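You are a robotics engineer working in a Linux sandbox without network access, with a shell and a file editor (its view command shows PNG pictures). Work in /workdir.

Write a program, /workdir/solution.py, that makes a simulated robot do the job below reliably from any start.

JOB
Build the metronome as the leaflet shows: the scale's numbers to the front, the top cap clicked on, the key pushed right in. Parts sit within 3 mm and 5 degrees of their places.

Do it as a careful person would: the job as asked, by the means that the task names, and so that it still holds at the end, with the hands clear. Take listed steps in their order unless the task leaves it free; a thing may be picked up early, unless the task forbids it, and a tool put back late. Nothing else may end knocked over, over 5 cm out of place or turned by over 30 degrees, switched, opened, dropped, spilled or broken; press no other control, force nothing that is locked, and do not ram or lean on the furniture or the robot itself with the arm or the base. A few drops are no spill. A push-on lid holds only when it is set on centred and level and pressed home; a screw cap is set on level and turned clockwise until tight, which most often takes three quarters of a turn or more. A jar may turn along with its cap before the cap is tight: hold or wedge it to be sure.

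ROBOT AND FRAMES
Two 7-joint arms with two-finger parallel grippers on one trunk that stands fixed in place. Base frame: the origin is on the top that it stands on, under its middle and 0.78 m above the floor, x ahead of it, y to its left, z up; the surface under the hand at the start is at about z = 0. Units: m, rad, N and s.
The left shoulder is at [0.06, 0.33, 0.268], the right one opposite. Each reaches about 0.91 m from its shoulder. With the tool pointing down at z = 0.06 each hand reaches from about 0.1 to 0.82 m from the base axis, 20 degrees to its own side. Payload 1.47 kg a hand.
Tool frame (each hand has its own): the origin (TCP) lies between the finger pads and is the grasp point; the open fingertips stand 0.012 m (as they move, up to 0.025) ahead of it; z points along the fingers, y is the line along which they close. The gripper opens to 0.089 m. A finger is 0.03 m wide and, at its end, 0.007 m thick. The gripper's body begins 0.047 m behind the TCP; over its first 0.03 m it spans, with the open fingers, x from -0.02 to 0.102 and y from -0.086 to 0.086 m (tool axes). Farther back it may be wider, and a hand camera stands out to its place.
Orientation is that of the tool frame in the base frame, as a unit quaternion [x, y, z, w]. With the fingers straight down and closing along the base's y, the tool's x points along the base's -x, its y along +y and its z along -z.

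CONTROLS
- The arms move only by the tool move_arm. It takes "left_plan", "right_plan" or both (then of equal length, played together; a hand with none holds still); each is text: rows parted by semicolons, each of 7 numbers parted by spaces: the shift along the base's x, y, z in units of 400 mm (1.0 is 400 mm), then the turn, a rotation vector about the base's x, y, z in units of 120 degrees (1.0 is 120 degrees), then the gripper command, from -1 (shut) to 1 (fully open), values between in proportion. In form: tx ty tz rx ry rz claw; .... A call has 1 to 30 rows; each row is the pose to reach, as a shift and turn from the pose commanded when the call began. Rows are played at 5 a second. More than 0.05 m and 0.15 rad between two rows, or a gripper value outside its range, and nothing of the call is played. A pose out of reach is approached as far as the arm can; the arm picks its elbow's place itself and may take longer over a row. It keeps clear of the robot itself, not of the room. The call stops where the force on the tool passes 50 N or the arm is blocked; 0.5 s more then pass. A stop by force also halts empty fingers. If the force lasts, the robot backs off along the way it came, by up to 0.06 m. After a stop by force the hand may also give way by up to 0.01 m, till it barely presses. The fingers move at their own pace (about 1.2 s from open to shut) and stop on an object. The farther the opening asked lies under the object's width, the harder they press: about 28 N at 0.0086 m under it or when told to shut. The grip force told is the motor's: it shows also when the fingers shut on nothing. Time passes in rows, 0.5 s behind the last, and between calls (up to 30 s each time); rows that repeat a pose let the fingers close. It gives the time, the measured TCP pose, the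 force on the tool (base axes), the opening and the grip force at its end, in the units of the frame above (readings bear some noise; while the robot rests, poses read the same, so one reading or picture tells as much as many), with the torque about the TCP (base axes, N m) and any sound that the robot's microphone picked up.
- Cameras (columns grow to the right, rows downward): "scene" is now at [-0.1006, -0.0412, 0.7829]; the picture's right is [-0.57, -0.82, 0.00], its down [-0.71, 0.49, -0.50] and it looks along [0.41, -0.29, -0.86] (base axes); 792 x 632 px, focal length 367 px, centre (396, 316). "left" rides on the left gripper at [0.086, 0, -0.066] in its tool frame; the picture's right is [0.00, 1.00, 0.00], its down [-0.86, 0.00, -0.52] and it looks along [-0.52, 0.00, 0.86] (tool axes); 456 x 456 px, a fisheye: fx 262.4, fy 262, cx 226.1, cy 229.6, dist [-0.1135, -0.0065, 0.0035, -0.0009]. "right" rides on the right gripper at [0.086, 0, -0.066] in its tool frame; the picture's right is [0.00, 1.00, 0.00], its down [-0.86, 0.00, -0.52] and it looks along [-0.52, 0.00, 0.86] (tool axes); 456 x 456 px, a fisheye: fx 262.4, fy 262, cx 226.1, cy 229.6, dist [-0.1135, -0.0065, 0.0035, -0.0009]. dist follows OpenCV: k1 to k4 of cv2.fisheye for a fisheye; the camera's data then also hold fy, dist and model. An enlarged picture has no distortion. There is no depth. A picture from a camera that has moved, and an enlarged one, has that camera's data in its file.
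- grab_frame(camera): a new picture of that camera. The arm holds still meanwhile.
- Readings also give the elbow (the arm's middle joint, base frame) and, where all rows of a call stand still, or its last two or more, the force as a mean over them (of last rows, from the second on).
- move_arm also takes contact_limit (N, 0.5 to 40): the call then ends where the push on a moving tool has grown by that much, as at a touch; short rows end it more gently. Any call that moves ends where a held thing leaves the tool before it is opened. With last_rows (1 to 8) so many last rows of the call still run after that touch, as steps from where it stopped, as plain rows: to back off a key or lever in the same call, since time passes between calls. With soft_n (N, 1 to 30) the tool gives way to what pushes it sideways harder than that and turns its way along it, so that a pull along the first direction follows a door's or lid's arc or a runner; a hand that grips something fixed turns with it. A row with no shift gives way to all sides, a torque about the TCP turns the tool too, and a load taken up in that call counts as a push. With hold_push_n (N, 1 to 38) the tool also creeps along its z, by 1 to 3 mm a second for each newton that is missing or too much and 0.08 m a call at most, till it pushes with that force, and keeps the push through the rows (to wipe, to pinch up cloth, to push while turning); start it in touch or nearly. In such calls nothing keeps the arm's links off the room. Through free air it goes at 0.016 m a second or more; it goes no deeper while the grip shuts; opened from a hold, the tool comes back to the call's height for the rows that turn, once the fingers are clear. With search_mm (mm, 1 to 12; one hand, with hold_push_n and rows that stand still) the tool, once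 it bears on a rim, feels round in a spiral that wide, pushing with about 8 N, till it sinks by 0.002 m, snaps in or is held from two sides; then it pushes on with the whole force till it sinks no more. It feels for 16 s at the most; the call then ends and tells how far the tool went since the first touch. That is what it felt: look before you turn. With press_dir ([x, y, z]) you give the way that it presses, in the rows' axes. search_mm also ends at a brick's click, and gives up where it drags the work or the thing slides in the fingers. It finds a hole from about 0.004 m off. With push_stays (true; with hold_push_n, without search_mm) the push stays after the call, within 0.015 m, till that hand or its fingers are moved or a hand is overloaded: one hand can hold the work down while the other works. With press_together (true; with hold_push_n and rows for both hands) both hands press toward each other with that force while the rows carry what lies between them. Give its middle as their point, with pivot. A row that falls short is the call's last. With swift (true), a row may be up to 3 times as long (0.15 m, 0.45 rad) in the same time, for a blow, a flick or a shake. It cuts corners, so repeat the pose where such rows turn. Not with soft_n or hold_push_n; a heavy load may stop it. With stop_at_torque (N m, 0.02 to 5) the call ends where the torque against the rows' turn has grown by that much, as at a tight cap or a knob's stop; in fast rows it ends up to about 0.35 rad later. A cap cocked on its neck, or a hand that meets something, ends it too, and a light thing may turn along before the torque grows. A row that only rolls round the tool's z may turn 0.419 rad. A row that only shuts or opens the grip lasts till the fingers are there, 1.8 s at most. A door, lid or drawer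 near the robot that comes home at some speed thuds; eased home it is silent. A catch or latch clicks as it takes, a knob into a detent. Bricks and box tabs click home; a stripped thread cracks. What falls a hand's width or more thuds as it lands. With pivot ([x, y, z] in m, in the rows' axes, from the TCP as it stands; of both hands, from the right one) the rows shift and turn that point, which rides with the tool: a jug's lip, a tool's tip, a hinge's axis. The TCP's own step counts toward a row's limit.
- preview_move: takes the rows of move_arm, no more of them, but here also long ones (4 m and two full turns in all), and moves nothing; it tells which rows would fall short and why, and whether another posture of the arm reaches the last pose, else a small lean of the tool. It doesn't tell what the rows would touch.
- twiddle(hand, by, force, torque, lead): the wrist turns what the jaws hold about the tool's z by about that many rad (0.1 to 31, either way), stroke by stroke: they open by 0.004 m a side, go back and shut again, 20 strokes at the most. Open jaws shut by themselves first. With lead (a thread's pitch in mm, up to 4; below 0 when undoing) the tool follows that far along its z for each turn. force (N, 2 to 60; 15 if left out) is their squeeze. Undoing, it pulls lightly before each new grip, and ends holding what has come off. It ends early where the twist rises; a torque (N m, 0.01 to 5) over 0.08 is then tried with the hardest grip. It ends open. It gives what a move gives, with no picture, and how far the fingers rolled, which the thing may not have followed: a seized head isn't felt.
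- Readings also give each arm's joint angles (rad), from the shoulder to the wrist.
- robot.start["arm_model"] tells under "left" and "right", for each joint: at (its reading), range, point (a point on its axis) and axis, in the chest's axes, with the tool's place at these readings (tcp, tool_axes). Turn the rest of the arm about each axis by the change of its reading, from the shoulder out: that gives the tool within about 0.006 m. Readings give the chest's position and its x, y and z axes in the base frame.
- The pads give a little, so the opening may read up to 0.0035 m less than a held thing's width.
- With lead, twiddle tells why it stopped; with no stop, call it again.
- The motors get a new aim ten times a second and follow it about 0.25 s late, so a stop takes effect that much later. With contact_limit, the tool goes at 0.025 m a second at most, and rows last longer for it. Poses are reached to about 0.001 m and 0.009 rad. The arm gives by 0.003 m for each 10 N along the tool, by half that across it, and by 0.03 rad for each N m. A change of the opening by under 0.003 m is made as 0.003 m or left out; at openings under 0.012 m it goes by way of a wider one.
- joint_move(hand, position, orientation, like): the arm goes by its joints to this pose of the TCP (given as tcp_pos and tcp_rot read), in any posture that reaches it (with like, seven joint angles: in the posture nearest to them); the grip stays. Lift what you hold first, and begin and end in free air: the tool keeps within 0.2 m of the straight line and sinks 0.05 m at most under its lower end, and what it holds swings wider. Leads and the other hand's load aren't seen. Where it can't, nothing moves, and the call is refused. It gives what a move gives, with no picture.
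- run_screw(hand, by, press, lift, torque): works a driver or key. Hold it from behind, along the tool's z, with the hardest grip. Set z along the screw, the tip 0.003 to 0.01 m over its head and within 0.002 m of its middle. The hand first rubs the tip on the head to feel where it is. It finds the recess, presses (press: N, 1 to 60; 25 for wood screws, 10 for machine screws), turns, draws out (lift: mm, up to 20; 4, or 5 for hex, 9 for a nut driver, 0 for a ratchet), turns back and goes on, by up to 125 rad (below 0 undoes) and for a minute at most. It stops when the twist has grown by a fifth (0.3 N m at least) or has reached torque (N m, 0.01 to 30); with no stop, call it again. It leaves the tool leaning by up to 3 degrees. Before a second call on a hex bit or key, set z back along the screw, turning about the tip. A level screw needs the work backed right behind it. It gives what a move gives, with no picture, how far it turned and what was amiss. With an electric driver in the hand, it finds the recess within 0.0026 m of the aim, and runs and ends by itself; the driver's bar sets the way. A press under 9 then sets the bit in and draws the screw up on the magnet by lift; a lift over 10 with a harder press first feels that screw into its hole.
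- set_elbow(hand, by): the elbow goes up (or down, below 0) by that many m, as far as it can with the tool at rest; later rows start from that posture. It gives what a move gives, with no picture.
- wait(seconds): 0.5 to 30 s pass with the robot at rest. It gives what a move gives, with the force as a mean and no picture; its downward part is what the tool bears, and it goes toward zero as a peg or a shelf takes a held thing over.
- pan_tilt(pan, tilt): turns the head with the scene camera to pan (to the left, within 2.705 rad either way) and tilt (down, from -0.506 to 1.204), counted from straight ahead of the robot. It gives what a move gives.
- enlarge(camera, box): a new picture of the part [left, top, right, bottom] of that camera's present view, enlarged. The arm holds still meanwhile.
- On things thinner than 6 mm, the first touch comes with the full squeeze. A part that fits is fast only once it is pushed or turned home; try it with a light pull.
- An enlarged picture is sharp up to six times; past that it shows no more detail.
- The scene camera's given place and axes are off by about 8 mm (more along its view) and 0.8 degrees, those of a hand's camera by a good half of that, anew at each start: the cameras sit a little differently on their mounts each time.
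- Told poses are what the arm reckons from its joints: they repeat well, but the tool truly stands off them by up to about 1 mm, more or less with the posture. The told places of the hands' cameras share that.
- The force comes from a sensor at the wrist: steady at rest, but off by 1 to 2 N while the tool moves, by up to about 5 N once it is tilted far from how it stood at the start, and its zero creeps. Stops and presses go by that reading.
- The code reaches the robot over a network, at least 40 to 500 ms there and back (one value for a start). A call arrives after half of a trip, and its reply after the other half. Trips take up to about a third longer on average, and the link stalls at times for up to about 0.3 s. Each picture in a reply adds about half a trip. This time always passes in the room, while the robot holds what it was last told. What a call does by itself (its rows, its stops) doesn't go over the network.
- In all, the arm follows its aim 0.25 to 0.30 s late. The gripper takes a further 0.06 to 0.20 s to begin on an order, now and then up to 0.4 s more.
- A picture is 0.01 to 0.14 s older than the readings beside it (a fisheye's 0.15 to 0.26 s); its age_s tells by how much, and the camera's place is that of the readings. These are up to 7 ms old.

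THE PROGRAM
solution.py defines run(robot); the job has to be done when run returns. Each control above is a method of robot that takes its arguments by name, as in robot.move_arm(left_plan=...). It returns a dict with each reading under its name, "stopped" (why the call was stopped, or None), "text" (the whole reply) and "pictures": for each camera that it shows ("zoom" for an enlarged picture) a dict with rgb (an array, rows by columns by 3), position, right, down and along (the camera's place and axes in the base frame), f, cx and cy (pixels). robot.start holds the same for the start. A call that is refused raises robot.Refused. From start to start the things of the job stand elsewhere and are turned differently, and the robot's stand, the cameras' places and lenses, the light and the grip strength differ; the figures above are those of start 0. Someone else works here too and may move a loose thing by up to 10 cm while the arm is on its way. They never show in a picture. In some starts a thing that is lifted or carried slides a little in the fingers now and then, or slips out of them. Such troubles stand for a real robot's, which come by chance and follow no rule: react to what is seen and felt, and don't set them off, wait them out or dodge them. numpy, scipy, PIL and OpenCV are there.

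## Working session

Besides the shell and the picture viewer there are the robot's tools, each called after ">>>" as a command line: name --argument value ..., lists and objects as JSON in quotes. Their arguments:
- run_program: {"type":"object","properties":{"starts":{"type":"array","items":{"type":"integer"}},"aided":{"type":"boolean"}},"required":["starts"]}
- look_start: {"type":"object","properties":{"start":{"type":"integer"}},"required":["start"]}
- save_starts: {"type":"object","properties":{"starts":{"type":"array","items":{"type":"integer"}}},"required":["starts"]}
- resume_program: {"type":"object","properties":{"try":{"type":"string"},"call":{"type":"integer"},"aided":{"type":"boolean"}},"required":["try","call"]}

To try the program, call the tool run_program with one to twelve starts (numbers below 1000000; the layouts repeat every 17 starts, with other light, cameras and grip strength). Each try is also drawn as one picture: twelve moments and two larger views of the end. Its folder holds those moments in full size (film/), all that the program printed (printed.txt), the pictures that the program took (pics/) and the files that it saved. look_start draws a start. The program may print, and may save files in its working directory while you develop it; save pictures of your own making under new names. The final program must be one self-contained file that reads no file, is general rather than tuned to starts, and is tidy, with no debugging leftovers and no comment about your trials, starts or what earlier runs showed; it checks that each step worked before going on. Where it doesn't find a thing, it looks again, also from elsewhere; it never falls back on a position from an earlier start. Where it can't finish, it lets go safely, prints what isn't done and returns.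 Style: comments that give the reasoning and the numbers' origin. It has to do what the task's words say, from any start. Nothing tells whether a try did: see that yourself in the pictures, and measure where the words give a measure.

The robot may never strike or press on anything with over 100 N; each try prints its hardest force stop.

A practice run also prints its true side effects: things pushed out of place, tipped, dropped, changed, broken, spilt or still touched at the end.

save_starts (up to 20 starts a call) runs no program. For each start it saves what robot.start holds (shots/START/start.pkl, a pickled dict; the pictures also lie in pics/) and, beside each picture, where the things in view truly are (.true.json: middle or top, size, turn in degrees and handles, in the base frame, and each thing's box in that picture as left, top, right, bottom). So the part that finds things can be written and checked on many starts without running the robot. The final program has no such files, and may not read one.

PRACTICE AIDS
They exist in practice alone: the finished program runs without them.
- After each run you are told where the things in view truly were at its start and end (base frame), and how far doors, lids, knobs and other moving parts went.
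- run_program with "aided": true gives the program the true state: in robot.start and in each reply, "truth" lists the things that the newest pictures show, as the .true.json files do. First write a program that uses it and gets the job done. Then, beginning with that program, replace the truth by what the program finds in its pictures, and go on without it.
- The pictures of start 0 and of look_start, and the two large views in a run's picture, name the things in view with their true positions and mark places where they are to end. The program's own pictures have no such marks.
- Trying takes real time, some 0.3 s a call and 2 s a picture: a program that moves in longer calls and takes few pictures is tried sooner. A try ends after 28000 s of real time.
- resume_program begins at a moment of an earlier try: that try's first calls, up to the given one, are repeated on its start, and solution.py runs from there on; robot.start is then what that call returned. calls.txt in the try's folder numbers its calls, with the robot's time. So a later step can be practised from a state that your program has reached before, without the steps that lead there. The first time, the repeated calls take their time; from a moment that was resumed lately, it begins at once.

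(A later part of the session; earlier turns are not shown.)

View /workdir/runs/050_start1048/film.png

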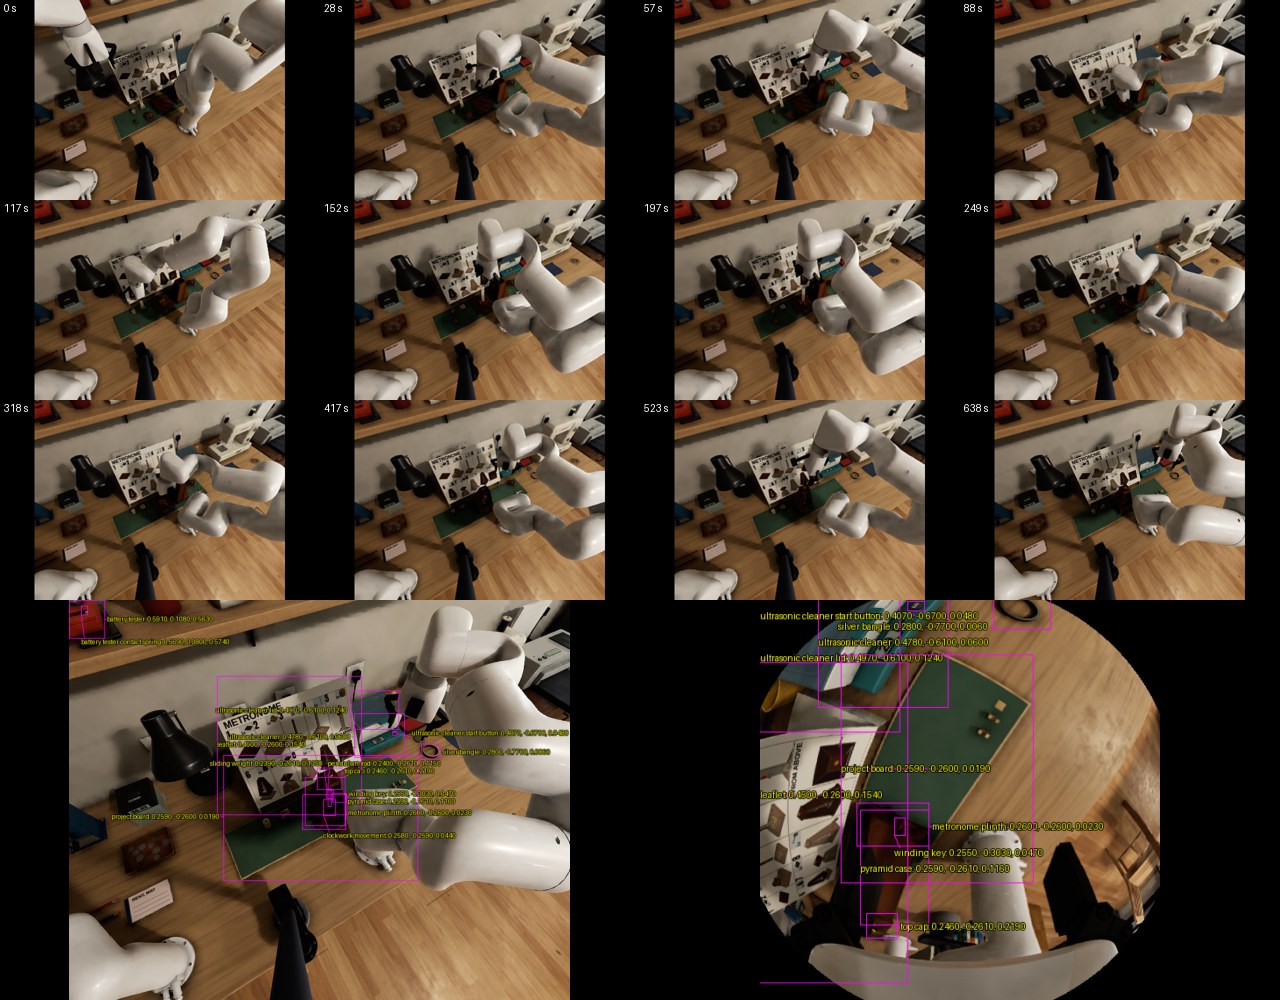

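```bash
cd /workdir && cp -r src src_050 && python dev/final.py && python -c "import solution" && cp solution.py dev/final_b.py && grep -n -i 'truth\|open(\|pickle\|start 0\|trial\|debug' solution.py
```

```text
2114 lines; longest 119 ; over 120: 0
1296:    def open(self, opening):
1302:        self.open(max(self.arm.opening + 0.006, 0.02))
1967:        hand.open(hand.width + 3.5 * MM)
1986:        self.hand.open(self.hand.grip.opening)
2100:            self.hand.open(self.arm.opening + 0.01)
```

>>> run_program --starts '[2006,2007,2008,2009,2010,2011,2012,2013,2014,2015,2016,2017]'

```text
start 2006: the program ran to its end; ended at 674 s after 313 calls; force stops 0; side effects: none; picture: runs/051_start2006/film.png
truly, at the start (base frame, m): clockwork movement middle [0.211, -0.015, 0.028], turned 26.0 degrees; tempo scale middle [0.309, -0.175, 0.083], turned -90.0 degrees; pendulum rod middle [0.302, -0.103, 0.086], turned -90.0 degrees; sliding weight middle [0.221, -0.147, 0.016], turned 131.0 degrees; pyramid case middle [0.233, -0.477, 0.1], turned -25.0 degrees; winding key middle [0.211, -0.601, 0.022], turned -90.0 degrees; top cap middle [0.31, -0.601, 0.022], turned 94.0 degrees; mug middle [0.588, -0.119, 0.588], turned -95.0 degrees; desk calculator seven button middle [0.541, -0.261, 0.561], slid to -0.0 (shut 0.0, open 0.003); silver bangle middle [0.28, -0.82, 0.006], turned 0.0 degrees; desk calculator eight button middle [0.566, -0.258, 0.561], slid to -0.0 (shut 0.0, open 0.003); desk calculator four button middle [0.544, -0.287, 0.561], slid to -0.0 (shut 0.0, open 0.003); desk calculator nine button middle [0.592, -0.255, 0.561], slid to -0.0 (shut 0.0, open 0.003); desk calculator middle [0.582, -0.275, 0.549], turned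 7.0 degrees; desk calculator five button middle [0.57, -0.284, 0.561], slid to -0.0 (shut 0.0, open 0.003); desk calculator one button middle [0.547, -0.313, 0.561], slid to -0.0 (shut 0.0, open 0.003)
truly, at the end (base frame, m): clockwork movement middle [0.258, -0.309, 0.044], turned -92.0 degrees; tempo scale middle [0.256, -0.309, 0.127], turned -92.0 degrees; pendulum rod middle [0.239, -0.31, 0.115], turned -106.0 degrees; sliding weight middle [0.239, -0.311, 0.135], turned 84.0 degrees; pyramid case middle [0.258, -0.31, 0.116], turned -90.0 degrees; winding key middle [0.254, -0.353, 0.047], turned -91.0 degrees; top cap middle [0.246, -0.31, 0.219], turned 90.0 degrees; ultrasonic cleaner lid middle [0.497, -0.66, 0.124], turned to -0.0 degrees (shut 0.0, open 100.0); ultrasonic cleaner start button middle [0.407, -0.72, 0.048], slid to -0.0 (shut 0.0, open 0.003); ultrasonic cleaner middle [0.478, -0.66, 0.06], turned -90.0 degrees; leaflet middle [0.45, -0.31, 0.154], turned -90.0 degrees; metronome plinth middle [0.26, -0.31, 0.023], turned -90.0 degrees; battery tester middle [0.592, 0.07, 0.563], turned 7.0 degrees; battery tester contact spring middle [0.574, 0.04, 0.574], slid to -0.0 (shut 0.0, open 0.002); project board middle [0.259, -0.31, 0.019], turned -90.0 degrees; cell phone middle [0.595, 0.047, 0.545], turned -75.0 degrees
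truly, parts that move: desk calculator seven button slides from 0 (shut) to 3 (open) mm: -0 at the start, -0 to -0 on the way, -0 at the end; desk calculator eight button slides from 0 (shut) to 3 (open) mm: -0 at the start, -0 to -0 on the way, -0 at the end; desk calculator four button slides from 0 (shut) to 3 (open) mm: -0 at the start, -0 to -0 on the way, -0 at the end; desk calculator nine button slides from 0 (shut) to 3 (open) mm: -0 at the start, -0 to -0 on the way, -0 at the end; desk calculator five button slides from 0 (shut) to 3 (open) mm: -0 at the start, -0 to -0 on the way, -0 at the end; desk calculator one button slides from 0 (shut) to 3 (open) mm: -0 at the start, -0 to -0 on the way, -0 at the end; ultrasonic cleaner start button slides from 0 (shut) to 3 (open) mm: -0 at the start, -0 to -0 on the way, -0 at the end; ultrasonic cleaner lid turns from 0 (shut) to 100 (open) degrees: -0 at the start, -0 to -0 on the way, -0 at the end
Trying again: the cap is not where it was.
The metronome is built.

start 2007: the program ran to its end; ended at 638 s after 300 calls; force stops 0; side effects: none; picture: runs/051_start2007/film.png
truly, at the start (base frame, m): clockwork movement middle [0.219, -0.02, 0.028], turned -85.0 degrees; tempo scale middle [0.309, -0.175, 0.083], turned -90.0 degrees; pendulum rod middle [0.302, -0.103, 0.086], turned -90.0 degrees; sliding weight middle [0.214, -0.165, 0.016], turned 12.0 degrees; pyramid case middle [0.196, -0.472, 0.1], turned 40.0 degrees; winding key middle [0.211, -0.601, 0.022], turned -90.0 degrees; top cap middle [0.296, -0.595, 0.022], turned -90.0 degrees; mug middle [0.588, -0.119, 0.588], turned -95.0 degrees; desk calculator seven button middle [0.554, -0.271, 0.561], slid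 to -0.0 (shut 0.0, open 0.003); desk calculator eight button middle [0.58, -0.269, 0.561], slid to -0.0 (shut 0.0, open 0.003); desk calculator four button middle [0.555, -0.297, 0.561], slid to -0.0 (shut 0.0, open 0.003); bench lamp middle [0.501, 0.01, 0.228], turned -90.0 degrees; desk calculator nine button middle [0.606, -0.268, 0.561], slid to -0.0 (shut 0.0, open 0.003); desk calculator middle [0.594, -0.287, 0.549], turned 3.0 degrees; desk calculator five button middle [0.581, -0.295, 0.561], slid to -0.0 (shut 0.0, open 0.003); desk calculator one button middle [0.557, -0.323, 0.561], slid to -0.0 (shut 0.0, open 0.003)
truly, at the end (base frame, m): clockwork movement middle [0.258, -0.308, 0.044], turned -92.0 degrees; tempo scale middle [0.256, -0.307, 0.127], turned -92.0 degrees; pendulum rod middle [0.24, -0.31, 0.115], turned -105.0 degrees; sliding weight middle [0.24, -0.31, 0.135], turned -24.0 degrees; pyramid case middle [0.259, -0.309, 0.116], turned -90.0 degrees; winding key middle [0.255, -0.352, 0.046], turned -91.0 degrees; top cap middle [0.246, -0.309, 0.219], turned -90.0 degrees; ultrasonic cleaner lid middle [0.497, -0.66, 0.124], turned to -0.0 degrees (shut 0.0, open 100.0); ultrasonic cleaner start button middle [0.407, -0.72, 0.048], slid to -0.0 (shut 0.0, open 0.003); ultrasonic cleaner middle [0.478, -0.66, 0.06], turned -90.0 degrees; leaflet middle [0.45, -0.31, 0.154], turned -90.0 degrees; metronome plinth middle [0.26, -0.309, 0.023], turned -90.0 degrees; project board middle [0.259, -0.31, 0.019], turned -90.0 degrees; silver bangle middle [0.28, -0.82, 0.006], turned 0.0 degrees; running medal middle [0.36, -0.83, 0.003], turned 0.0 degrees; buttons jar middle [0.55, -0.56, 0.584], turned -143.0 degrees
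truly, parts that move: desk calculator seven button slides from 0 (shut) to 3 (open) mm: -0 at the start, -0 to -0 on the way, -0 at the end; desk calculator eight button slides from 0 (shut) to 3 (open) mm: -0 at the start, -0 to -0 on the way, -0 at the end; desk calculator four button slides from 0 (shut) to 3 (open) mm: -0 at the start, -0 to -0 on the way, -0 at the end; desk calculator nine button slides from 0 (shut) to 3 (open) mm: -0 at the start, -0 to -0 on the way, -0 at the end; desk calculator five button slides from 0 (shut) to 3 (open) mm: -0 at the start, -0 to -0 on the way, -0 at the end; desk calculator one button slides from 0 (shut) to 3 (open) mm: -0 at the start, -0 to -0 on the way, -0 at the end; ultrasonic cleaner start button slides from 0 (shut) to 3 (open) mm: -0 at the start, -0 to -0 on the way, -0 at the end; ultrasonic cleaner lid turns from 0 (shut) to 100 (open) degrees: -0 at the start, -0 to -0 on the way, -0 at the end
The metronome is built.

start 2008: the program ran to its end; ended at 739 s after 331 calls; force stops 0; side effects: none; picture: runs/051_start2008/film.png
truly, at the start (base frame, m): clockwork movement middle [0.22, -0.066, 0.028], turned 63.0 degrees; tempo scale middle [0.309, -0.225, 0.083], turned -90.0 degrees; pendulum rod middle [0.302, -0.153, 0.086], turned -90.0 degrees; sliding weight middle [0.225, -0.255, 0.016], turned 172.0 degrees; pyramid case middle [0.208, -0.508, 0.1], turned -150.0 degrees; winding key middle [0.211, -0.651, 0.022], turned -90.0 degrees; top cap middle [0.326, -0.65, 0.022], turned -69.0 degrees; cell phone middle [0.58, -0.024, 0.545], turned -78.0 degrees; mug middle [0.588, -0.169, 0.588], turned -95.0 degrees; silver bangle middle [0.28, -0.87, 0.006],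 turned 0.0 degrees; bench lamp middle [0.501, -0.04, 0.228], turned -90.0 degrees; desk calculator seven button middle [0.547, -0.32, 0.561], slid to -0.0 (shut 0.0, open 0.003); ultrasonic cleaner start button middle [0.407, -0.77, 0.048], slid to -0.0 (shut 0.0, open 0.003); desk calculator eight button middle [0.572, -0.317, 0.561], slid to -0.0 (shut 0.0, open 0.003); running medal middle [0.36, -0.88, 0.003], turned 0.0 degrees; desk calculator four button middle [0.55, -0.346, 0.561], slid to -0.0 (shut 0.0, open 0.003)
truly, at the end (base frame, m): clockwork movement middle [0.258, -0.358, 0.044], turned -92.0 degrees; tempo scale middle [0.256, -0.358, 0.127], turned -92.0 degrees; pendulum rod middle [0.239, -0.36, 0.115], turned -105.0 degrees; sliding weight middle [0.239, -0.361, 0.135], turned 97.0 degrees; pyramid case middle [0.259, -0.359, 0.116], turned -90.0 degrees; winding key middle [0.255, -0.402, 0.046], turned -92.0 degrees; top cap middle [0.247, -0.359, 0.219], turned 90.0 degrees; ultrasonic cleaner lid middle [0.497, -0.71, 0.124], turned to -0.0 degrees (shut 0.0, open 100.0); ultrasonic cleaner start button middle [0.407, -0.77, 0.048], slid to -0.0 (shut 0.0, open 0.003); ultrasonic cleaner middle [0.478, -0.71, 0.06], turned -90.0 degrees; leaflet middle [0.45, -0.36, 0.154], turned -90.0 degrees; metronome plinth middle [0.26, -0.359, 0.023], turned -90.0 degrees; battery tester middle [0.578, -0.001, 0.563], turned 4.0 degrees; battery tester contact spring middle [0.559, -0.031, 0.574], slid to -0.0 (shut 0.0, open 0.002); project board middle [0.259, -0.36, 0.019], turned -90.0 degrees; cell phone middle [0.58, -0.024, 0.545], turned -78.0 degrees
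truly, parts that move: desk calculator seven button slides from 0 (shut) to 3 (open) mm: -0 at the start, -0 to -0 on the way, -0 at the end; ultrasonic cleaner start button slides from 0 (shut) to 3 (open) mm: -0 at the start, -0 to -0 on the way, -0 at the end; desk calculator eight button slides from 0 (shut) to 3 (open) mm: -0 at the start, -0 to -0 on the way, -0 at the end; desk calculator four button slides from 0 (shut) to 3 (open) mm: -0 at the start, -0 to -0 on the way, -0 at the end; ultrasonic cleaner lid turns from 0 (shut) to 100 (open) degrees: -0 at the start, -0 to -0 on the way, -0 at the end; battery tester contact spring slides from 0 (shut) to 2 (open) mm: -0 at the start, -0 to -0 on the way, -0 at the end
The metronome is built.

start 2009: the program ran to its end; ended at 646 s after 310 calls; force stops 0; side effects: none; picture: runs/051_start2009/film.png
truly, at the start (base frame, m): clockwork movement middle [0.269, -0.115, 0.028], turned -158.0 degrees; tempo scale middle [0.309, -0.275, 0.083], turned -90.0 degrees; pendulum rod middle [0.302, -0.203, 0.086], turned -90.0 degrees; sliding weight middle [0.211, -0.181, 0.016], turned -33.0 degrees; pyramid case middle [0.252, -0.557, 0.1], turned -114.0 degrees; winding key middle [0.211, -0.701, 0.022], turned -90.0 degrees; top cap middle [0.297, -0.695, 0.022], turned -90.0 degrees; bench lamp middle [0.501, -0.09, 0.228], turned -90.0 degrees; counting coin bank middle [0.56, 0.13, 0.055], turned -90.0 degrees; bench lamp plug middle [0.688, 0.0, 0.15], turned -90.0 degrees; coin middle [0.413, 0.114, 0.005], turned -141.0 degrees; bench lamp switch middle [0.573, -0.137, 0.022], slid to -0.0 (shut 0.0, open 0.002); bench lamp cord middle [0.648, -0.022, 0.033]; coin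 middle [0.388, 0.123, 0.005], turned -71.0 degrees; coin middle [0.422, 0.137, 0.005], turned 8.0 degrees; coin middle [0.446, 0.146, 0.005], turned 160.0 degrees
truly, at the end (base frame, m): clockwork movement middle [0.258, -0.409, 0.044], turned -92.0 degrees; tempo scale middle [0.255, -0.409, 0.127], turned -92.0 degrees; pendulum rod middle [0.238, -0.41, 0.115], turned -105.0 degrees; sliding weight middle [0.238, -0.411, 0.135], turned 66.0 degrees; pyramid case middle [0.258, -0.41, 0.116], turned -90.0 degrees; winding key middle [0.255, -0.453, 0.046], turned -90.0 degrees; top cap middle [0.246, -0.41, 0.219], turned -90.0 degrees; rechargeable battery middle [0.557, 0.081, 0.547], turned -86.0 degrees; ultrasonic cleaner lid middle [0.497, -0.76, 0.124], turned to -0.0 degrees (shut 0.0, open 100.0); ultrasonic cleaner start button middle [0.407, -0.82, 0.048], slid to -0.0 (shut 0.0, open 0.003); ultrasonic cleaner middle [0.478, -0.76, 0.06], turned -90.0 degrees; leaflet middle [0.45, -0.41, 0.154], turned -90.0 degrees; metronome plinth middle [0.26, -0.41, 0.023], turned -90.0 degrees; battery tester middle [0.591, -0.026, 0.563], turned -8.0 degrees; cell phone middle [0.588, -0.05, 0.545], turned -90.0 degrees; project board middle [0.259, -0.41, 0.019], turned -90.0 degrees
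truly, parts that move: bench lamp switch slides from 0 (shut) to 2 (open) mm: -0 at the start, -0 to -0 on the way, -0 at the end; battery tester test button slides from 0 (shut) to 3 (open) mm: -0 at the start, -0 to -0 on the way, -0 at the end; ultrasonic cleaner lid turns from 0 (shut) to 100 (open) degrees: -0 at the start, -0 to -0 on the way, -0 at the end; desk calculator seven button slides from 0 (shut) to 3 (open) mm: -0 at the start, -0 to -0 on the way, -0 at the end; desk calculator four button slides from 0 (shut) to 3 (open) mm: -0 at the start, -0 to -0 on the way, -0 at the end; desk calculator one button slides from 0 (shut) to 3 (open) mm: -0 at the start, -0 to -0 on the way, -0 at the end; desk calculator clear button slides from 0 (shut) to 3 (open) mm: -0 at the start, -0 to -0 on the way, -0 at the end; desk calculator eight button slides from 0 (shut) to 3 (open) mm: -0 at the start, -0 to -0 on the way, -0 at the end
The metronome is built.

start 2010: the program ran to its end; ended at 709 s after 257 calls; force stops 0; side effects: none; picture: runs/051_start2010/film.png
truly, at the start (base frame, m): clockwork movement middle [0.219, -0.022, 0.028], turned 157.0 degrees; tempo scale middle [0.309, -0.175, 0.083], turned -90.0 degrees; pendulum rod middle [0.302, -0.103, 0.086], turned -90.0 degrees; sliding weight middle [0.252, -0.09, 0.016], turned -81.0 degrees; pyramid case middle [0.271, -0.485, 0.1], turned -96.0 degrees; winding key middle [0.211, -0.601, 0.022], turned -90.0 degrees; top cap middle [0.296, -0.595, 0.022], turned -90.0 degrees; rechargeable battery middle [0.565, -0.473, 0.547], turned -75.0 degrees; leaflet middle [0.45, -0.31, 0.154], turned -90.0 degrees; buttons jar middle [0.55, -0.56, 0.584], turned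 -143.0 degrees; mug middle [0.588, -0.119, 0.588], turned -95.0 degrees; desk calculator clear button middle [0.561, -0.341, 0.561], slid to -0.0 (shut 0.0, open 0.003); desk calculator one button middle [0.556, -0.316, 0.561], slid to -0.0 (shut 0.0, open 0.003); desk calculator four button middle [0.551, -0.29, 0.561], slid to -0.0 (shut 0.0, open 0.003); ultrasonic cleaner lid middle [0.497, -0.66, 0.124], turned to -0.0 degrees (shut 0.0, open 100.0); desk calculator zero button middle [0.586, -0.336, 0.561], slid to -0.0 (shut 0.0, open 0.003)
truly, at the end (base frame, m): clockwork movement middle [0.257, -0.311, 0.044], turned -89.0 degrees; tempo scale middle [0.265, -0.38, 0.024], turned 47.0 degrees; pendulum rod middle [0.302, -0.103, 0.086], turned -90.0 degrees; sliding weight middle [0.252, -0.09, 0.016], turned -81.0 degrees; pyramid case middle [0.272, -0.485, 0.1], turned -96.0 degrees; winding key middle [0.211, -0.601, 0.022], turned -90.0 degrees; top cap middle [0.296, -0.595, 0.022], turned -90.0 degrees; leaflet middle [0.45, -0.31, 0.154], turned -90.0 degrees; metronome plinth middle [0.259, -0.31, 0.023], turned -90.0 degrees; project board middle [0.259, -0.31, 0.019], turned -90.0 degrees; rechargeable battery middle [0.566, 0.128, 0.547], turned -91.0 degrees; ultrasonic cleaner lid middle [0.497, -0.66, 0.124], turned to -0.0 degrees (shut 0.0, open 100.0); battery tester middle [0.577, 0.042, 0.563], turned 9.0 degrees; battery tester contact spring middle [0.561, 0.01, 0.574], slid to -0.0 (shut 0.0, open 0.002); cell phone middle [0.581, 0.018, 0.545], turned -73.0 degrees; ultrasonic cleaner middle [0.478, -0.66, 0.06], turned -90.0 degrees
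truly, parts that move: desk calculator clear button slides from 0 (shut) to 3 (open) mm: -0 at the start, -0 to -0 on the way, -0 at the end; desk calculator one button slides from 0 (shut) to 3 (open) mm: -0 at the start, -0 to -0 on the way, -0 at the end; desk calculator four button slides from 0 (shut) to 3 (open) mm: -0 at the start, -0 to -0 on the way, -0 at the end; ultrasonic cleaner lid turns from 0 (shut) to 100 (open) degrees: -0 at the start, -0 to -0 on the way, -0 at the end; desk calculator zero button slides from 0 (shut) to 3 (open) mm: -0 at the start, -0 to -0 on the way, -0 at the end; desk calculator two button slides from 0 (shut) to 3 (open) mm: -0 at the start, -0 to -0 on the way, -0 at the end; ultrasonic cleaner start button slides from 0 (shut) to 3 (open) mm: -0 at the start, -0 to -0 on the way, -0 at the end; desk calculator seven button slides from 0 (shut) to 3 (open) mm: -0 at the start, -0 to -0 on the way, -0 at the end
Trying again: the scale is not on its seat.
Trying again: the hand can't get at the scale.
Trying again: the arm was stopped on its way.
Trying again: the arm was stopped on its way.
Trying again: the arm was stopped on its way.
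Trying again: the arm was stopped on its way.
Trying again: the arm was stopped on its way.
Trying again: the hand can't get at the scale.
Stopped: the hand can't get at the scale. Not fitted: scale, rod, weight, case, cap, key.

start 2011: the program ran to its end; ended at 894 s after 411 calls; force stops 0; side effects: none; picture: runs/051_start2011/film.png
truly, at the start (base frame, m): clockwork movement middle [0.261, -0.143, 0.028], turned -140.0 degrees; tempo scale middle [0.309, -0.275, 0.083], turned -90.0 degrees; pendulum rod middle [0.302, -0.203, 0.086], turned -90.0 degrees; sliding weight middle [0.205, -0.295, 0.016], turned 172.0 degrees; pyramid case middle [0.207, -0.569, 0.1], turned 20.0 degrees; winding key middle [0.211, -0.701, 0.022], turned -90.0 degrees; top cap middle [0.315, -0.69, 0.022], turned 83.0 degrees; cell phone middle [0.586, -0.065, 0.545], turned -86.0 degrees; mug middle [0.588, -0.219, 0.588], turned -95.0 degrees; bench lamp middle [0.501, -0.09, 0.228], turned -90.0 degrees; desk calculator seven button middle [0.538, -0.363, 0.561], slid to -0.0 (shut 0.0, open 0.003); desk calculator eight button middle [0.564, -0.361, 0.561], slid to -0.0 (shut 0.0, open 0.003); desk calculator four button middle [0.54, -0.389, 0.561], slid to -0.0 (shut 0.0, open 0.003); silver bangle middle [0.28, -0.92, 0.006], turned 0.0 degrees; desk calculator nine button middle [0.59, -0.359, 0.561], slid to -0.0 (shut 0.0, open 0.003); desk calculator middle [0.579, -0.378, 0.549], turned 5.0 degrees
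truly, at the end (base frame, m): clockwork movement middle [0.258, -0.409, 0.044], turned -92.0 degrees; tempo scale middle [0.255, -0.408, 0.127], turned -91.0 degrees; pendulum rod middle [0.239, -0.41, 0.115], turned -106.0 degrees; sliding weight middle [0.239, -0.411, 0.135], turned 156.0 degrees; pyramid case middle [0.259, -0.408, 0.116], turned -90.0 degrees; winding key middle [0.255, -0.453, 0.047], turned -91.0 degrees; top cap middle [0.246, -0.408, 0.219], turned -91.0 degrees; rechargeable battery middle [0.552, 0.055, 0.547], turned -92.0 degrees; ultrasonic cleaner lid middle [0.497, -0.76, 0.124], turned to -0.0 degrees (shut 0.0, open 100.0); ultrasonic cleaner start button middle [0.407, -0.82, 0.048], slid to -0.0 (shut 0.0, open 0.003); ultrasonic cleaner middle [0.478, -0.76, 0.06], turned -90.0 degrees; leaflet middle [0.45, -0.41, 0.154], turned -90.0 degrees; metronome plinth middle [0.26, -0.41, 0.023], turned -90.0 degrees; battery tester middle [0.587, -0.042, 0.563], turned -4.0 degrees; project board middle [0.259, -0.41, 0.019], turned -90.0 degrees; cell phone middle [0.586, -0.065, 0.545], turned -86.0 degrees
truly, parts that move: desk calculator seven button slides from 0 (shut) to 3 (open) mm: -0 at the start, -0 to -0 on the way, -0 at the end; desk calculator eight button slides from 0 (shut) to 3 (open) mm: -0 at the start, -0 to -0 on the way, -0 at the end; desk calculator four button slides from 0 (shut) to 3 (open) mm: -0 at the start, -0 to -0 on the way, -0 at the end; desk calculator nine button slides from 0 (shut) to 3 (open) mm: -0 at the start, -0 to -0 on the way, -0 at the end; ultrasonic cleaner start button slides from 0 (shut) to 3 (open) mm: -0 at the start, -0 to -0 on the way, -0 at the end; ultrasonic cleaner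 lid turns from 0 (shut) to 100 (open) degrees: -0 at the start, -0 to -0 on the way, -0 at the end; desk calculator one button slides from 0 (shut) to 3 (open) mm: -0 at the start, -0 to -0 on the way, -0 at the end; desk calculator clear button slides from 0 (shut) to 3 (open) mm: -0 at the start, -0 to -0 on the way, -0 at the end
Trying again: the key slipped out of the fingers.
The metronome is built.

start 2012: the program ran to its end; ended at 689 s after 332 calls; force stops 0; side effects: none; picture: runs/051_start2012/film.png
truly, at the start (base frame, m): clockwork movement middle [0.233, -0.176, 0.028], turned -55.0 degrees; tempo scale middle [0.309, -0.175, 0.083], turned -90.0 degrees; pendulum rod middle [0.302, -0.103, 0.086], turned -90.0 degrees; sliding weight middle [0.285, -0.066, 0.016], turned 147.0 degrees; pyramid case middle [0.272, -0.485, 0.1], turned -96.0 degrees; winding key middle [0.212, -0.601, 0.022], turned -90.0 degrees; top cap middle [0.294, -0.609, 0.022], turned 99.0 degrees; mug middle [0.588, -0.119, 0.588], turned -95.0 degrees; desk calculator seven button middle [0.546, -0.265, 0.561], slid to -0.0 (shut 0.0, open 0.003); desk calculator eight button middle [0.572, -0.26, 0.561], slid to -0.0 (shut 0.0, open 0.003); desk calculator four button middle [0.551, -0.29, 0.561], slid to -0.0 (shut 0.0, open 0.003); desk calculator nine button middle [0.597, -0.255, 0.561], slid to -0.0 (shut 0.0, open 0.003); desk calculator middle [0.588, -0.275, 0.549], turned 11.0 degrees; desk calculator five button middle [0.577, -0.285, 0.561], slid to -0.0 (shut 0.0, open 0.003); desk calculator one button middle [0.556, -0.316, 0.561], slid to -0.0 (shut 0.0, open 0.003); desk calculator six button middle [0.602, -0.28,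 0.561], slid to -0.0 (shut 0.0, open 0.003)
truly, at the end (base frame, m): clockwork movement middle [0.258, -0.308, 0.044], turned -92.0 degrees; tempo scale middle [0.256, -0.309, 0.127], turned -90.0 degrees; pendulum rod middle [0.239, -0.31, 0.115], turned -106.0 degrees; sliding weight middle [0.239, -0.311, 0.135], turned 57.0 degrees; pyramid case middle [0.259, -0.309, 0.116], turned -90.0 degrees; winding key middle [0.254, -0.352, 0.047], turned -92.0 degrees; top cap middle [0.246, -0.309, 0.219], turned 90.0 degrees; ultrasonic cleaner lid middle [0.497, -0.66, 0.124], turned to -0.0 degrees (shut 0.0, open 100.0); ultrasonic cleaner start button middle [0.407, -0.72, 0.048], slid to -0.0 (shut 0.0, open 0.003); ultrasonic cleaner middle [0.478, -0.66, 0.06], turned -90.0 degrees; leaflet middle [0.45, -0.31, 0.154], turned -90.0 degrees; metronome plinth middle [0.26, -0.309, 0.023], turned -90.0 degrees; battery tester contact spring middle [0.567, 0.041, 0.574], slid to -0.0 (shut 0.0, open 0.002); battery tester middle [0.589, 0.068, 0.563], turned -2.0 degrees; cell phone middle [0.588, 0.044, 0.545], turned -85.0 degrees; project board middle [0.259, -0.31, 0.019], turned -90.0 degrees
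truly, parts that move: desk calculator seven button slides from 0 (shut) to 3 (open) mm: -0 at the start, -0 to -0 on the way, -0 at the end; desk calculator eight button slides from 0 (shut) to 3 (open) mm: -0 at the start, -0 to -0 on the way, -0 at the end; desk calculator four button slides from 0 (shut) to 3 (open) mm: -0 at the start, -0 to -0 on the way, -0 at the end; desk calculator nine button slides from 0 (shut) to 3 (open) mm: -0 at the start, -0 to -0 on the way, -0 at the end; desk calculator five button slides from 0 (shut) to 3 (open) mm: -0 at the start, -0 to -0 on the way, -0 at the end; desk calculator one button slides from 0 (shut) to 3 (open) mm: -0 at the start, -0 to -0 on the way, -0 at the end; desk calculator six button slides from 0 (shut) to 3 (open) mm: -0 at the start, -0 to -0 on the way, -0 at the end; ultrasonic cleaner start button slides from 0 (shut) to 3 (open) mm: -0 at the start, -0 to -0 on the way, -0 at the end
The metronome is built.

start 2013: the program ran to its end; ended at 293 s after 116 calls; force stops 0; side effects: none; picture: runs/051_start2013/film.png
truly, at the start (base frame, m): clockwork movement middle [0.22, -0.185, 0.028], turned -82.0 degrees; tempo scale middle [0.309, -0.175, 0.083], turned -90.0 degrees; pendulum rod middle [0.302, -0.103, 0.086], turned -90.0 degrees; sliding weight middle [0.312, -0.214, 0.016], turned -173.0 degrees; pyramid case middle [0.216, -0.479, 0.1], turned 80.0 degrees; winding key middle [0.211, -0.601, 0.022], turned -90.0 degrees; top cap middle [0.296, -0.595, 0.022], turned -90.0 degrees; cell phone middle [0.589, 0.025, 0.545], turned -80.0 degrees; mug middle [0.588, -0.119, 0.588], turned -95.0 degrees; desk calculator middle [0.588, -0.275, 0.549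], turned 11.0 degrees; silver bangle middle [0.28, -0.82, 0.006], turned 0.0 degrees; bench lamp middle [0.501, 0.01, 0.228], turned -90.0 degrees; ultrasonic cleaner start button middle [0.407, -0.72, 0.048], slid to -0.0 (shut 0.0, open 0.003); running medal middle [0.36, -0.83, 0.003], turned 0.0 degrees; leaflet middle [0.45, -0.31, 0.154], turned -90.0 degrees; denim patch middle [0.263, -0.996, 0.001], its own corners [[0.198, -1.065, 0.001], [0.326, -1.058, 0.005], [0.325, -0.931, 0.001], [0.197, -0.937, 0.001]], 100% lying open
truly, at the end (base frame, m): clockwork movement middle [0.252, -0.135, 0.028], turned -81.0 degrees; tempo scale middle [0.309, -0.175, 0.083], turned -90.0 degrees; pendulum rod middle [0.302, -0.103, 0.086], turned -90.0 degrees; sliding weight middle [0.312, -0.214, 0.016], turned -173.0 degrees; pyramid case middle [0.216, -0.479, 0.1], turned 80.0 degrees; winding key middle [0.211, -0.601, 0.022], turned -90.0 degrees; top cap middle [0.296, -0.595, 0.022], turned -90.0 degrees; leaflet middle [0.45, -0.31, 0.154], turned -90.0 degrees; metronome plinth middle [0.259, -0.31, 0.023], turned -90.0 degrees; battery tester middle [0.587, 0.049, 0.563], turned 2.0 degrees; desk calculator middle [0.588, -0.275, 0.549], turned 11.0 degrees; battery tester contact spring middle [0.568, 0.02, 0.574], slid to -0.0 (shut 0.0, open 0.002); project board middle [0.259, -0.31, 0.019], turned -90.0 degrees; cell phone middle [0.589, 0.025, 0.545], turned -80.0 degrees
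truly, parts that move: ultrasonic cleaner start button slides from 0 (shut) to 3 (open) mm: -0 at the start, -0 to -0 on the way, -0 at the end; ultrasonic cleaner lid turns from 0 (shut) to 100 (open) degrees: -0 at the start, -0 to -0 on the way, -0 at the end; bench lamp switch slides from 0 (shut) to 2 (open) mm: -0 at the start, -0 to -0 on the way, -0 at the end; battery tester contact spring slides from 0 (shut) to 2 (open) mm: -0 at the start, -0 to -0 on the way, -0 at the end
Trying again: the movement is not where it was.
Trying again: the arm was stopped on its way.
Trying again: the arm was stopped on its way.
Trying again: the arm was stopped on its way.
Trying again: the arm was stopped on its way.
Trying again: the arm was stopped on its way.
Trying again: the arm was stopped on its way.
Trying again: the arm was stopped on its way.
Trying again: the arm was stopped on its way.
Trying again: the arm was stopped on its way.
Trying again: the arm was stopped on its way.
Trying again: the arm was stopped on its way.
Stopped: the arm was stopped on its way. Not fitted: movement, scale, rod, weight, case, cap, key.

start 2014: the program ran to its end; ended at 714 s after 349 calls; force stops 0; side effects: none; picture: runs/051_start2014/film.png
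truly, at the start (base frame, m): clockwork movement middle [0.21, -0.2, 0.028], turned 169.0 degrees; tempo scale middle [0.309, -0.175, 0.083], turned -90.0 degrees; pendulum rod middle [0.302, -0.103, 0.086], turned -90.0 degrees; sliding weight middle [0.217, -0.03, 0.016], turned -82.0 degrees; pyramid case middle [0.228, -0.455, 0.1], turned -114.0 degrees; winding key middle [0.211, -0.601, 0.022], turned -90.0 degrees; top cap middle [0.28, -0.606, 0.022], turned -49.0 degrees; mug middle [0.588, -0.119, 0.588], turned -95.0 degrees; desk calculator seven button middle [0.553, -0.264, 0.561], slid to -0.0 (shut 0.0, open 0.003); desk calculator eight button middle [0.579, -0.262, 0.561], slid to -0.0 (shut 0.0, open 0.003); silver bangle middle [0.28, -0.82, 0.006], turned 0.0 degrees; desk calculator four button middle [0.556, -0.29, 0.561], slid to -0.0 (shut 0.0, open 0.003); desk calculator nine button middle [0.605, -0.259, 0.561], slid to -0.0 (shut 0.0, open 0.003); desk calculator middle [0.594, -0.278, 0.549], turned 6.0 degrees; desk calculator five button middle [0.582, -0.287, 0.561], slid to -0.0 (shut 0.0, open 0.003); desk calculator one button middle [0.559, -0.316, 0.561], slid to -0.0 (shut 0.0, open 0.003)
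truly, at the end (base frame, m): clockwork movement middle [0.258, -0.309, 0.044], turned -92.0 degrees; tempo scale middle [0.255, -0.308, 0.127], turned -92.0 degrees; pendulum rod middle [0.24, -0.311, 0.115], turned -106.0 degrees; sliding weight middle [0.239, -0.311, 0.135], turned -143.0 degrees; pyramid case middle [0.26, -0.309, 0.116], turned -90.0 degrees; winding key middle [0.255, -0.353, 0.047], turned -91.0 degrees; top cap middle [0.247, -0.31, 0.219], turned 89.0 degrees; ultrasonic cleaner lid middle [0.497, -0.66, 0.124], turned to -0.0 degrees (shut 0.0, open 100.0); ultrasonic cleaner start button middle [0.407, -0.72, 0.048], slid to -0.0 (shut 0.0, open 0.003); ultrasonic cleaner middle [0.478, -0.66, 0.06], turned -90.0 degrees; leaflet middle [0.45, -0.31, 0.154], turned -90.0 degrees; metronome plinth middle [0.26, -0.31, 0.023], turned -90.0 degrees; project board middle [0.259, -0.31, 0.019], turned -90.0 degrees; silver bangle middle [0.28, -0.82, 0.006], turned 0.0 degrees; cell phone middle [0.596, 0.01, 0.545], turned -80.0 degrees; running medal middle [0.36, -0.83, 0.003], turned 0.0 degrees
truly, parts that move: desk calculator seven button slides from 0 (shut) to 3 (open) mm: -0 at the start, -0 to -0 on the way, -0 at the end; desk calculator eight button slides from 0 (shut) to 3 (open) mm: -0 at the start, -0 to -0 on the way, -0 at the end; desk calculator four button slides from 0 (shut) to 3 (open) mm: -0 at the start, -0 to -0 on the way, -0 at the end; desk calculator nine button slides from 0 (shut) to 3 (open) mm: -0 at the start, -0 to -0 on the way, -0 at the end; desk calculator five button slides from 0 (shut) to 3 (open) mm: -0 at the start, -0 to -0 on the way, -0 at the end; desk calculator one button slides from 0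 (shut) to 3 (open) mm: -0 at the start, -0 to -0 on the way, -0 at the end; ultrasonic cleaner start button slides from 0 (shut) to 3 (open) mm: -0 at the start, -0 to -0 on the way, -0 at the end; ultrasonic cleaner lid turns from 0 (shut) to 100 (open) degrees: -0 at the start, -0 to -0 on the way, -0 at the end
Trying again: the weight is not where it was.
The metronome is built.

start 2015: the program ran to its end; ended at 661 s after 318 calls; force stops 0; side effects: none; picture: runs/051_start2015/film.png
truly, at the start (base frame, m): clockwork movement middle [0.256, -0.204, 0.028], turned -174.0 degrees; tempo scale middle [0.309, -0.175, 0.083], turned -90.0 degrees; pendulum rod middle [0.302, -0.103, 0.086], turned -90.0 degrees; sliding weight middle [0.197, -0.015, 0.016], turned 99.0 degrees; pyramid case middle [0.272, -0.485, 0.1], turned -96.0 degrees; winding key middle [0.212, -0.601, 0.022], turned -90.0 degrees; top cap middle [0.297, -0.595, 0.022], turned -90.0 degrees; leaflet middle [0.45, -0.31, 0.154], turned -90.0 degrees; ultrasonic cleaner lid middle [0.497, -0.66, 0.124], turned to -0.0 degrees (shut 0.0, open 100.0); battery tester middle [0.584, 0.068, 0.563], turned 12.0 degrees; mug middle [0.588, -0.119, 0.588], turned -95.0 degrees; rechargeable battery middle [0.576, 0.157, 0.547], turned -87.0 degrees; metronome plinth middle [0.259, -0.31, 0.023], turned -90.0 degrees; desk calculator seven button middle [0.559, -0.268, 0.561], slid to -0.0 (shut 0.0, open 0.003); ultrasonic cleaner middle [0.478, -0.66, 0.06], turned -90.0 degrees; project board middle [0.259, -0.31, 0.019], turned -90.0 degrees
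truly, at the end (base frame, m): clockwork movement middle [0.258, -0.308, 0.044], turned -92.0 degrees; tempo scale middle [0.256, -0.308, 0.127], turned -92.0 degrees; pendulum rod middle [0.24, -0.31, 0.115], turned -106.0 degrees; sliding weight middle [0.24, -0.31, 0.135], turned 37.0 degrees; pyramid case middle [0.26, -0.308, 0.116], turned -90.0 degrees; winding key middle [0.255, -0.352, 0.047], turned -91.0 degrees; top cap middle [0.248, -0.308, 0.219], turned -90.0 degrees; ultrasonic cleaner lid middle [0.497, -0.66, 0.124], turned to -0.0 degrees (shut 0.0, open 100.0); ultrasonic cleaner start button middle [0.407, -0.72, 0.048], slid to -0.0 (shut 0.0, open 0.003); rechargeable battery middle [0.576, 0.157, 0.547], turned -87.0 degrees; ultrasonic cleaner middle [0.478, -0.66, 0.06], turned -90.0 degrees; leaflet middle [0.45, -0.31, 0.154], turned -90.0 degrees; metronome plinth middle [0.26, -0.309, 0.023], turned -90.0 degrees; battery tester middle [0.584, 0.068, 0.563], turned 12.0 degrees; project board middle [0.259, -0.31, 0.019], turned -90.0 degrees; cell phone middle [0.589, 0.045, 0.545], turned -71.0 degrees
truly, parts that move: ultrasonic cleaner lid turns from 0 (shut) to 100 (open) degrees: -0 at the start, -0 to -0 on the way, -0 at the end; desk calculator seven button slides from 0 (shut) to 3 (open) mm: -0 at the start, -0 to -0 on the way, -0 at the end; ultrasonic cleaner start button slides from 0 (shut) to 3 (open) mm: -0 at the start, -0 to -0 on the way, -0 at the end; desk calculator clear button slides from 0 (shut) to 3 (open) mm: -0 at the start, -0 to -0 on the way, -0 at the end; desk calculator four button slides from 0 (shut) to 3 (open) mm: -0 at the start, -0 to -0 on the way, -0 at the end; desk calculator one button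 slides from 0 (shut) to 3 (open) mm: -0 at the start, -0 to -0 on the way, -0 at the end; desk calculator five button slides from 0 (shut) to 3 (open) mm: -0 at the start, -0 to -0 on the way, -0 at the end; desk calculator eight button slides from 0 (shut) to 3 (open) mm: -0 at the start, -0 to -0 on the way, -0 at the end
The metronome is built.

start 2016: the program ran to its end; ended at 1520 s after 621 calls; force stops 0; side effects: none; picture: runs/051_start2016/film.png
truly, at the start (base frame, m): clockwork movement middle [0.22, -0.185, 0.028], turned -82.0 degrees; tempo scale middle [0.309, -0.175, 0.083], turned -90.0 degrees; pendulum rod middle [0.302, -0.103, 0.086], turned -90.0 degrees; sliding weight middle [0.197, -0.021, 0.016], turned -98.0 degrees; pyramid case middle [0.27, -0.439, 0.1], turned 91.0 degrees; winding key middle [0.211, -0.601, 0.022], turned -90.0 degrees; top cap middle [0.278, -0.591, 0.022], turned 126.0 degrees; mug middle [0.588, -0.119, 0.588], turned -95.0 degrees; desk calculator seven button middle [0.549, -0.255, 0.561], slid to -0.0 (shut 0.0, open 0.003); silver bangle middle [0.28, -0.82, 0.006], turned 0.0 degrees; desk calculator eight button middle [0.575, -0.254, 0.561], slid to -0.0 (shut 0.0, open 0.003); desk calculator four button middle [0.55, -0.281, 0.561], slid to -0.0 (shut 0.0, open 0.003); desk calculator middle [0.588, -0.272, 0.549], turned 1.0 degrees; ultrasonic cleaner start button middle [0.407, -0.72, 0.048], slid to -0.0 (shut 0.0, open 0.003); running medal middle [0.36, -0.83, 0.003], turned 0.0 degrees; bench lamp middle [0.501, 0.01, 0.228], turned -90.0 degrees
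truly, at the end (base frame, m): clockwork movement middle [0.258, -0.308, 0.044], turned -92.0 degrees; tempo scale middle [0.256, -0.308, 0.127], turned -92.0 degrees; pendulum rod middle [0.24, -0.309, 0.115], turned -104.0 degrees; sliding weight middle [0.24, -0.31, 0.135], turned -159.0 degrees; pyramid case middle [0.261, -0.309, 0.116], turned -90.0 degrees; winding key middle [0.255, -0.352, 0.047], turned -91.0 degrees; top cap middle [0.248, -0.309, 0.219], turned -90.0 degrees; ultrasonic cleaner lid middle [0.497, -0.66, 0.124], turned to -0.0 degrees (shut 0.0, open 100.0); ultrasonic cleaner start button middle [0.407, -0.72, 0.048], slid to -0.0 (shut 0.0, open 0.003); ultrasonic cleaner middle [0.478, -0.66, 0.06], turned -90.0 degrees; leaflet middle [0.45, -0.31, 0.154], turned -90.0 degrees; metronome plinth middle [0.26, -0.309, 0.023], turned -90.0 degrees; project board middle [0.259, -0.31, 0.019], turned -90.0 degrees; battery tester middle [0.587, 0.052, 0.563], turned 5.0 degrees; silver bangle middle [0.28, -0.82, 0.006], turned 0.0 degrees; cell phone middle [0.589, 0.029, 0.545], turned -78.0 degrees
truly, parts that move: desk calculator seven button slides from 0 (shut) to 3 (open) mm: -0 at the start, -0 to -0 on the way, -0 at the end; desk calculator eight button slides from 0 (shut) to 3 (open) mm: -0 at the start, -0 to -0 on the way, -0 at the end; desk calculator four button slides from 0 (shut) to 3 (open) mm: -0 at the start, -0 to -0 on the way, -0 at the end; ultrasonic cleaner start button slides from 0 (shut) to 3 (open) mm: -0 at the start, -0 to -0 on the way, -0 at the end; ultrasonic cleaner lid turns from 0 (shut) to 100 (open) degrees: -0 at the start, -0 to -0 on the way, -0 at the end; bench lamp switch slides from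 0 (shut) to 2 (open) mm: -0 at the start, -0 to -0 on the way, -0 at the end
Trying again: the weight slipped out of the fingers.
Trying again: the case slipped out of the fingers.
Trying again: the key slipped out of the fingers.
Trying again: the fingers shut to 0.0 mm on the key.
The metronome is built.

start 2017: the program ran to its end; ended at 650 s after 318 calls; force stops 0; side effects: none; picture: runs/051_start2017/film.png
truly, at the start (base frame, m): clockwork movement middle [0.22, -0.135, 0.028], turned -82.0 degrees; tempo scale middle [0.309, -0.125, 0.083], turned -90.0 degrees; pendulum rod middle [0.302, -0.053, 0.086], turned -90.0 degrees; sliding weight middle [0.231, -0.041, 0.016], turned 40.0 degrees; pyramid case middle [0.264, -0.396, 0.1], turned -177.0 degrees; winding key middle [0.211, -0.551, 0.022], turned -90.0 degrees; top cap middle [0.31, -0.546, 0.022], turned 47.0 degrees; mug middle [0.588, -0.069, 0.588], turned -95.0 degrees; silver bangle middle [0.28, -0.77, 0.006], turned 0.0 degrees; desk calculator seven button middle [0.557, -0.214, 0.561], slid to -0.0 (shut 0.0, open 0.003); desk calculator middle [0.598, -0.227, 0.549], turned 7.0 degrees; denim patch middle [0.263, -0.946, 0.001], its own corners [[0.198, -1.015, 0.001], [0.326, -1.008, 0.005], [0.325, -0.881, 0.001], [0.197, -0.887, 0.001]], 100% lying open; running medal middle [0.36, -0.78, 0.003], turned 0.0 degrees; ultrasonic cleaner start button middle [0.407, -0.67, 0.048], slid to -0.0 (shut 0.0, open 0.003); bench lamp middle [0.501, 0.06, 0.228], turned -90.0 degrees; leaflet middle [0.45, -0.26, 0.154], turned -90.0 degrees
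truly, at the end (base frame, m): clockwork movement middle [0.258, -0.258, 0.044], turned -92.0 degrees; tempo scale middle [0.256, -0.259, 0.127], turned -92.0 degrees; pendulum rod middle [0.24, -0.26, 0.115], turned -108.0 degrees; sliding weight middle [0.239, -0.261, 0.135], turned -7.0 degrees; pyramid case middle [0.261, -0.261, 0.116], turned -90.0 degrees; winding key middle [0.255, -0.302, 0.047], turned -91.0 degrees; top cap middle [0.249, -0.261, 0.219], turned 90.0 degrees; ultrasonic cleaner lid middle [0.497, -0.61, 0.124], turned to -0.0 degrees (shut 0.0, open 100.0); ultrasonic cleaner start button middle [0.407, -0.67, 0.048], slid to -0.0 (shut 0.0, open 0.003); ultrasonic cleaner middle [0.478, -0.61, 0.06], turned -90.0 degrees; leaflet middle [0.45, -0.26, 0.154], turned -90.0 degrees; metronome plinth middle [0.26, -0.259, 0.023], turned -90.0 degrees; project board middle [0.259, -0.26, 0.019], turned -90.0 degrees; silver bangle middle [0.28, -0.77, 0.006], turned 0.0 degrees; running medal middle [0.36, -0.78, 0.003], turned 0.0 degrees; pencil cup middle [0.6, -0.47, 0.048], turned 0.0 degrees
truly, parts that move: desk calculator seven button slides from 0 (shut) to 3 (open) mm: -0 at the start, -0 to -0 on the way, -0 at the end; ultrasonic cleaner start button slides from 0 (shut) to 3 (open) mm: -0 at the start, -0 to -0 on the way, -0 at the end; ultrasonic cleaner lid turns from 0 (shut) to 100 (open) degrees: -0 at the start, -0 to -0 on the way, -0 at the end; sewing machine presser foot lever slides from 0 (shut) to 16 (open) mm: 0 at the start, 0 to 0 on the way, 0 at the end; bench lamp switch slides from 0 (shut) to 2 (open) mm: -0 at the start, -0 to -0 on the way, -0 at the end
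The metronome is built.
```

```bash
cd /workdir && ls runs/051_start2013 && sed -n 1,200p runs/051_start2013/calls.txt | cut -c1-260 | sed -n 25,90p
```

```text
calls.txt
film
film.png
pics
printed.txt
solution.py
25 52.3 s enlarge
26 52.9 s enlarge
27 61.2 s move_arm
28 62.7 s move_arm
29 62.8 s enlarge
30 68.2 s move_arm
31 68.3 s enlarge
32 74.9 s move_arm
33 75.1 s enlarge
34 80.8 s move_arm
35 80.9 s enlarge
36 86.3 s move_arm
37 86.5 s enlarge
38 93.3 s move_arm
39 93.4 s enlarge
40 95.8 s move_arm
41 95.9 s enlarge
42 100.8 s move_arm
43 100.9 s enlarge
44 105.3 s move_arm
45 105.4 s enlarge
46 136.5 s move_arm
47 136.6 s enlarge
48 138.4 s move_arm
49 140.4 s move_arm
50 149.0 s move_arm
51 153.1 s move_arm
52 153.2 s enlarge
53 159.4 s move_arm
54 160.3 s move_arm
55 161.5 s move_arm
56 163.4 s move_arm
57 165.9 s move_arm
58 166.1 s enlarge
59 172.8 s move_arm
60 173.6 s move_arm
61 174.8 s move_arm
62 176.9 s move_arm
63 179.4 s move_arm
64 179.5 s enlarge
65 184.9 s move_arm
66 185.7 s move_arm
67 187.0 s move_arm
68 188.8 s move_arm
69 191.3 s move_arm
70 191.4 s enlarge
71 197.4 s move_arm
72 198.3 s move_arm
73 199.5 s move_arm
74 201.6 s move_arm
75 204.1 s move_arm
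76 204.2 s enlarge
77 211.2 s move_arm
78 212.0 s move_arm
79 213.2 s move_arm
80 215.3 s move_arm
81 217.8 s move_arm
82 217.9 s enlarge
83 224.6 s move_arm
84 225.4 s move_arm
85 226.7 s move_arm
86 228.7 s move_arm
87 231.2 s move_arm
88 231.3 s enlarge
89 237.8 s move_arm
90 238.6 s move_arm
```

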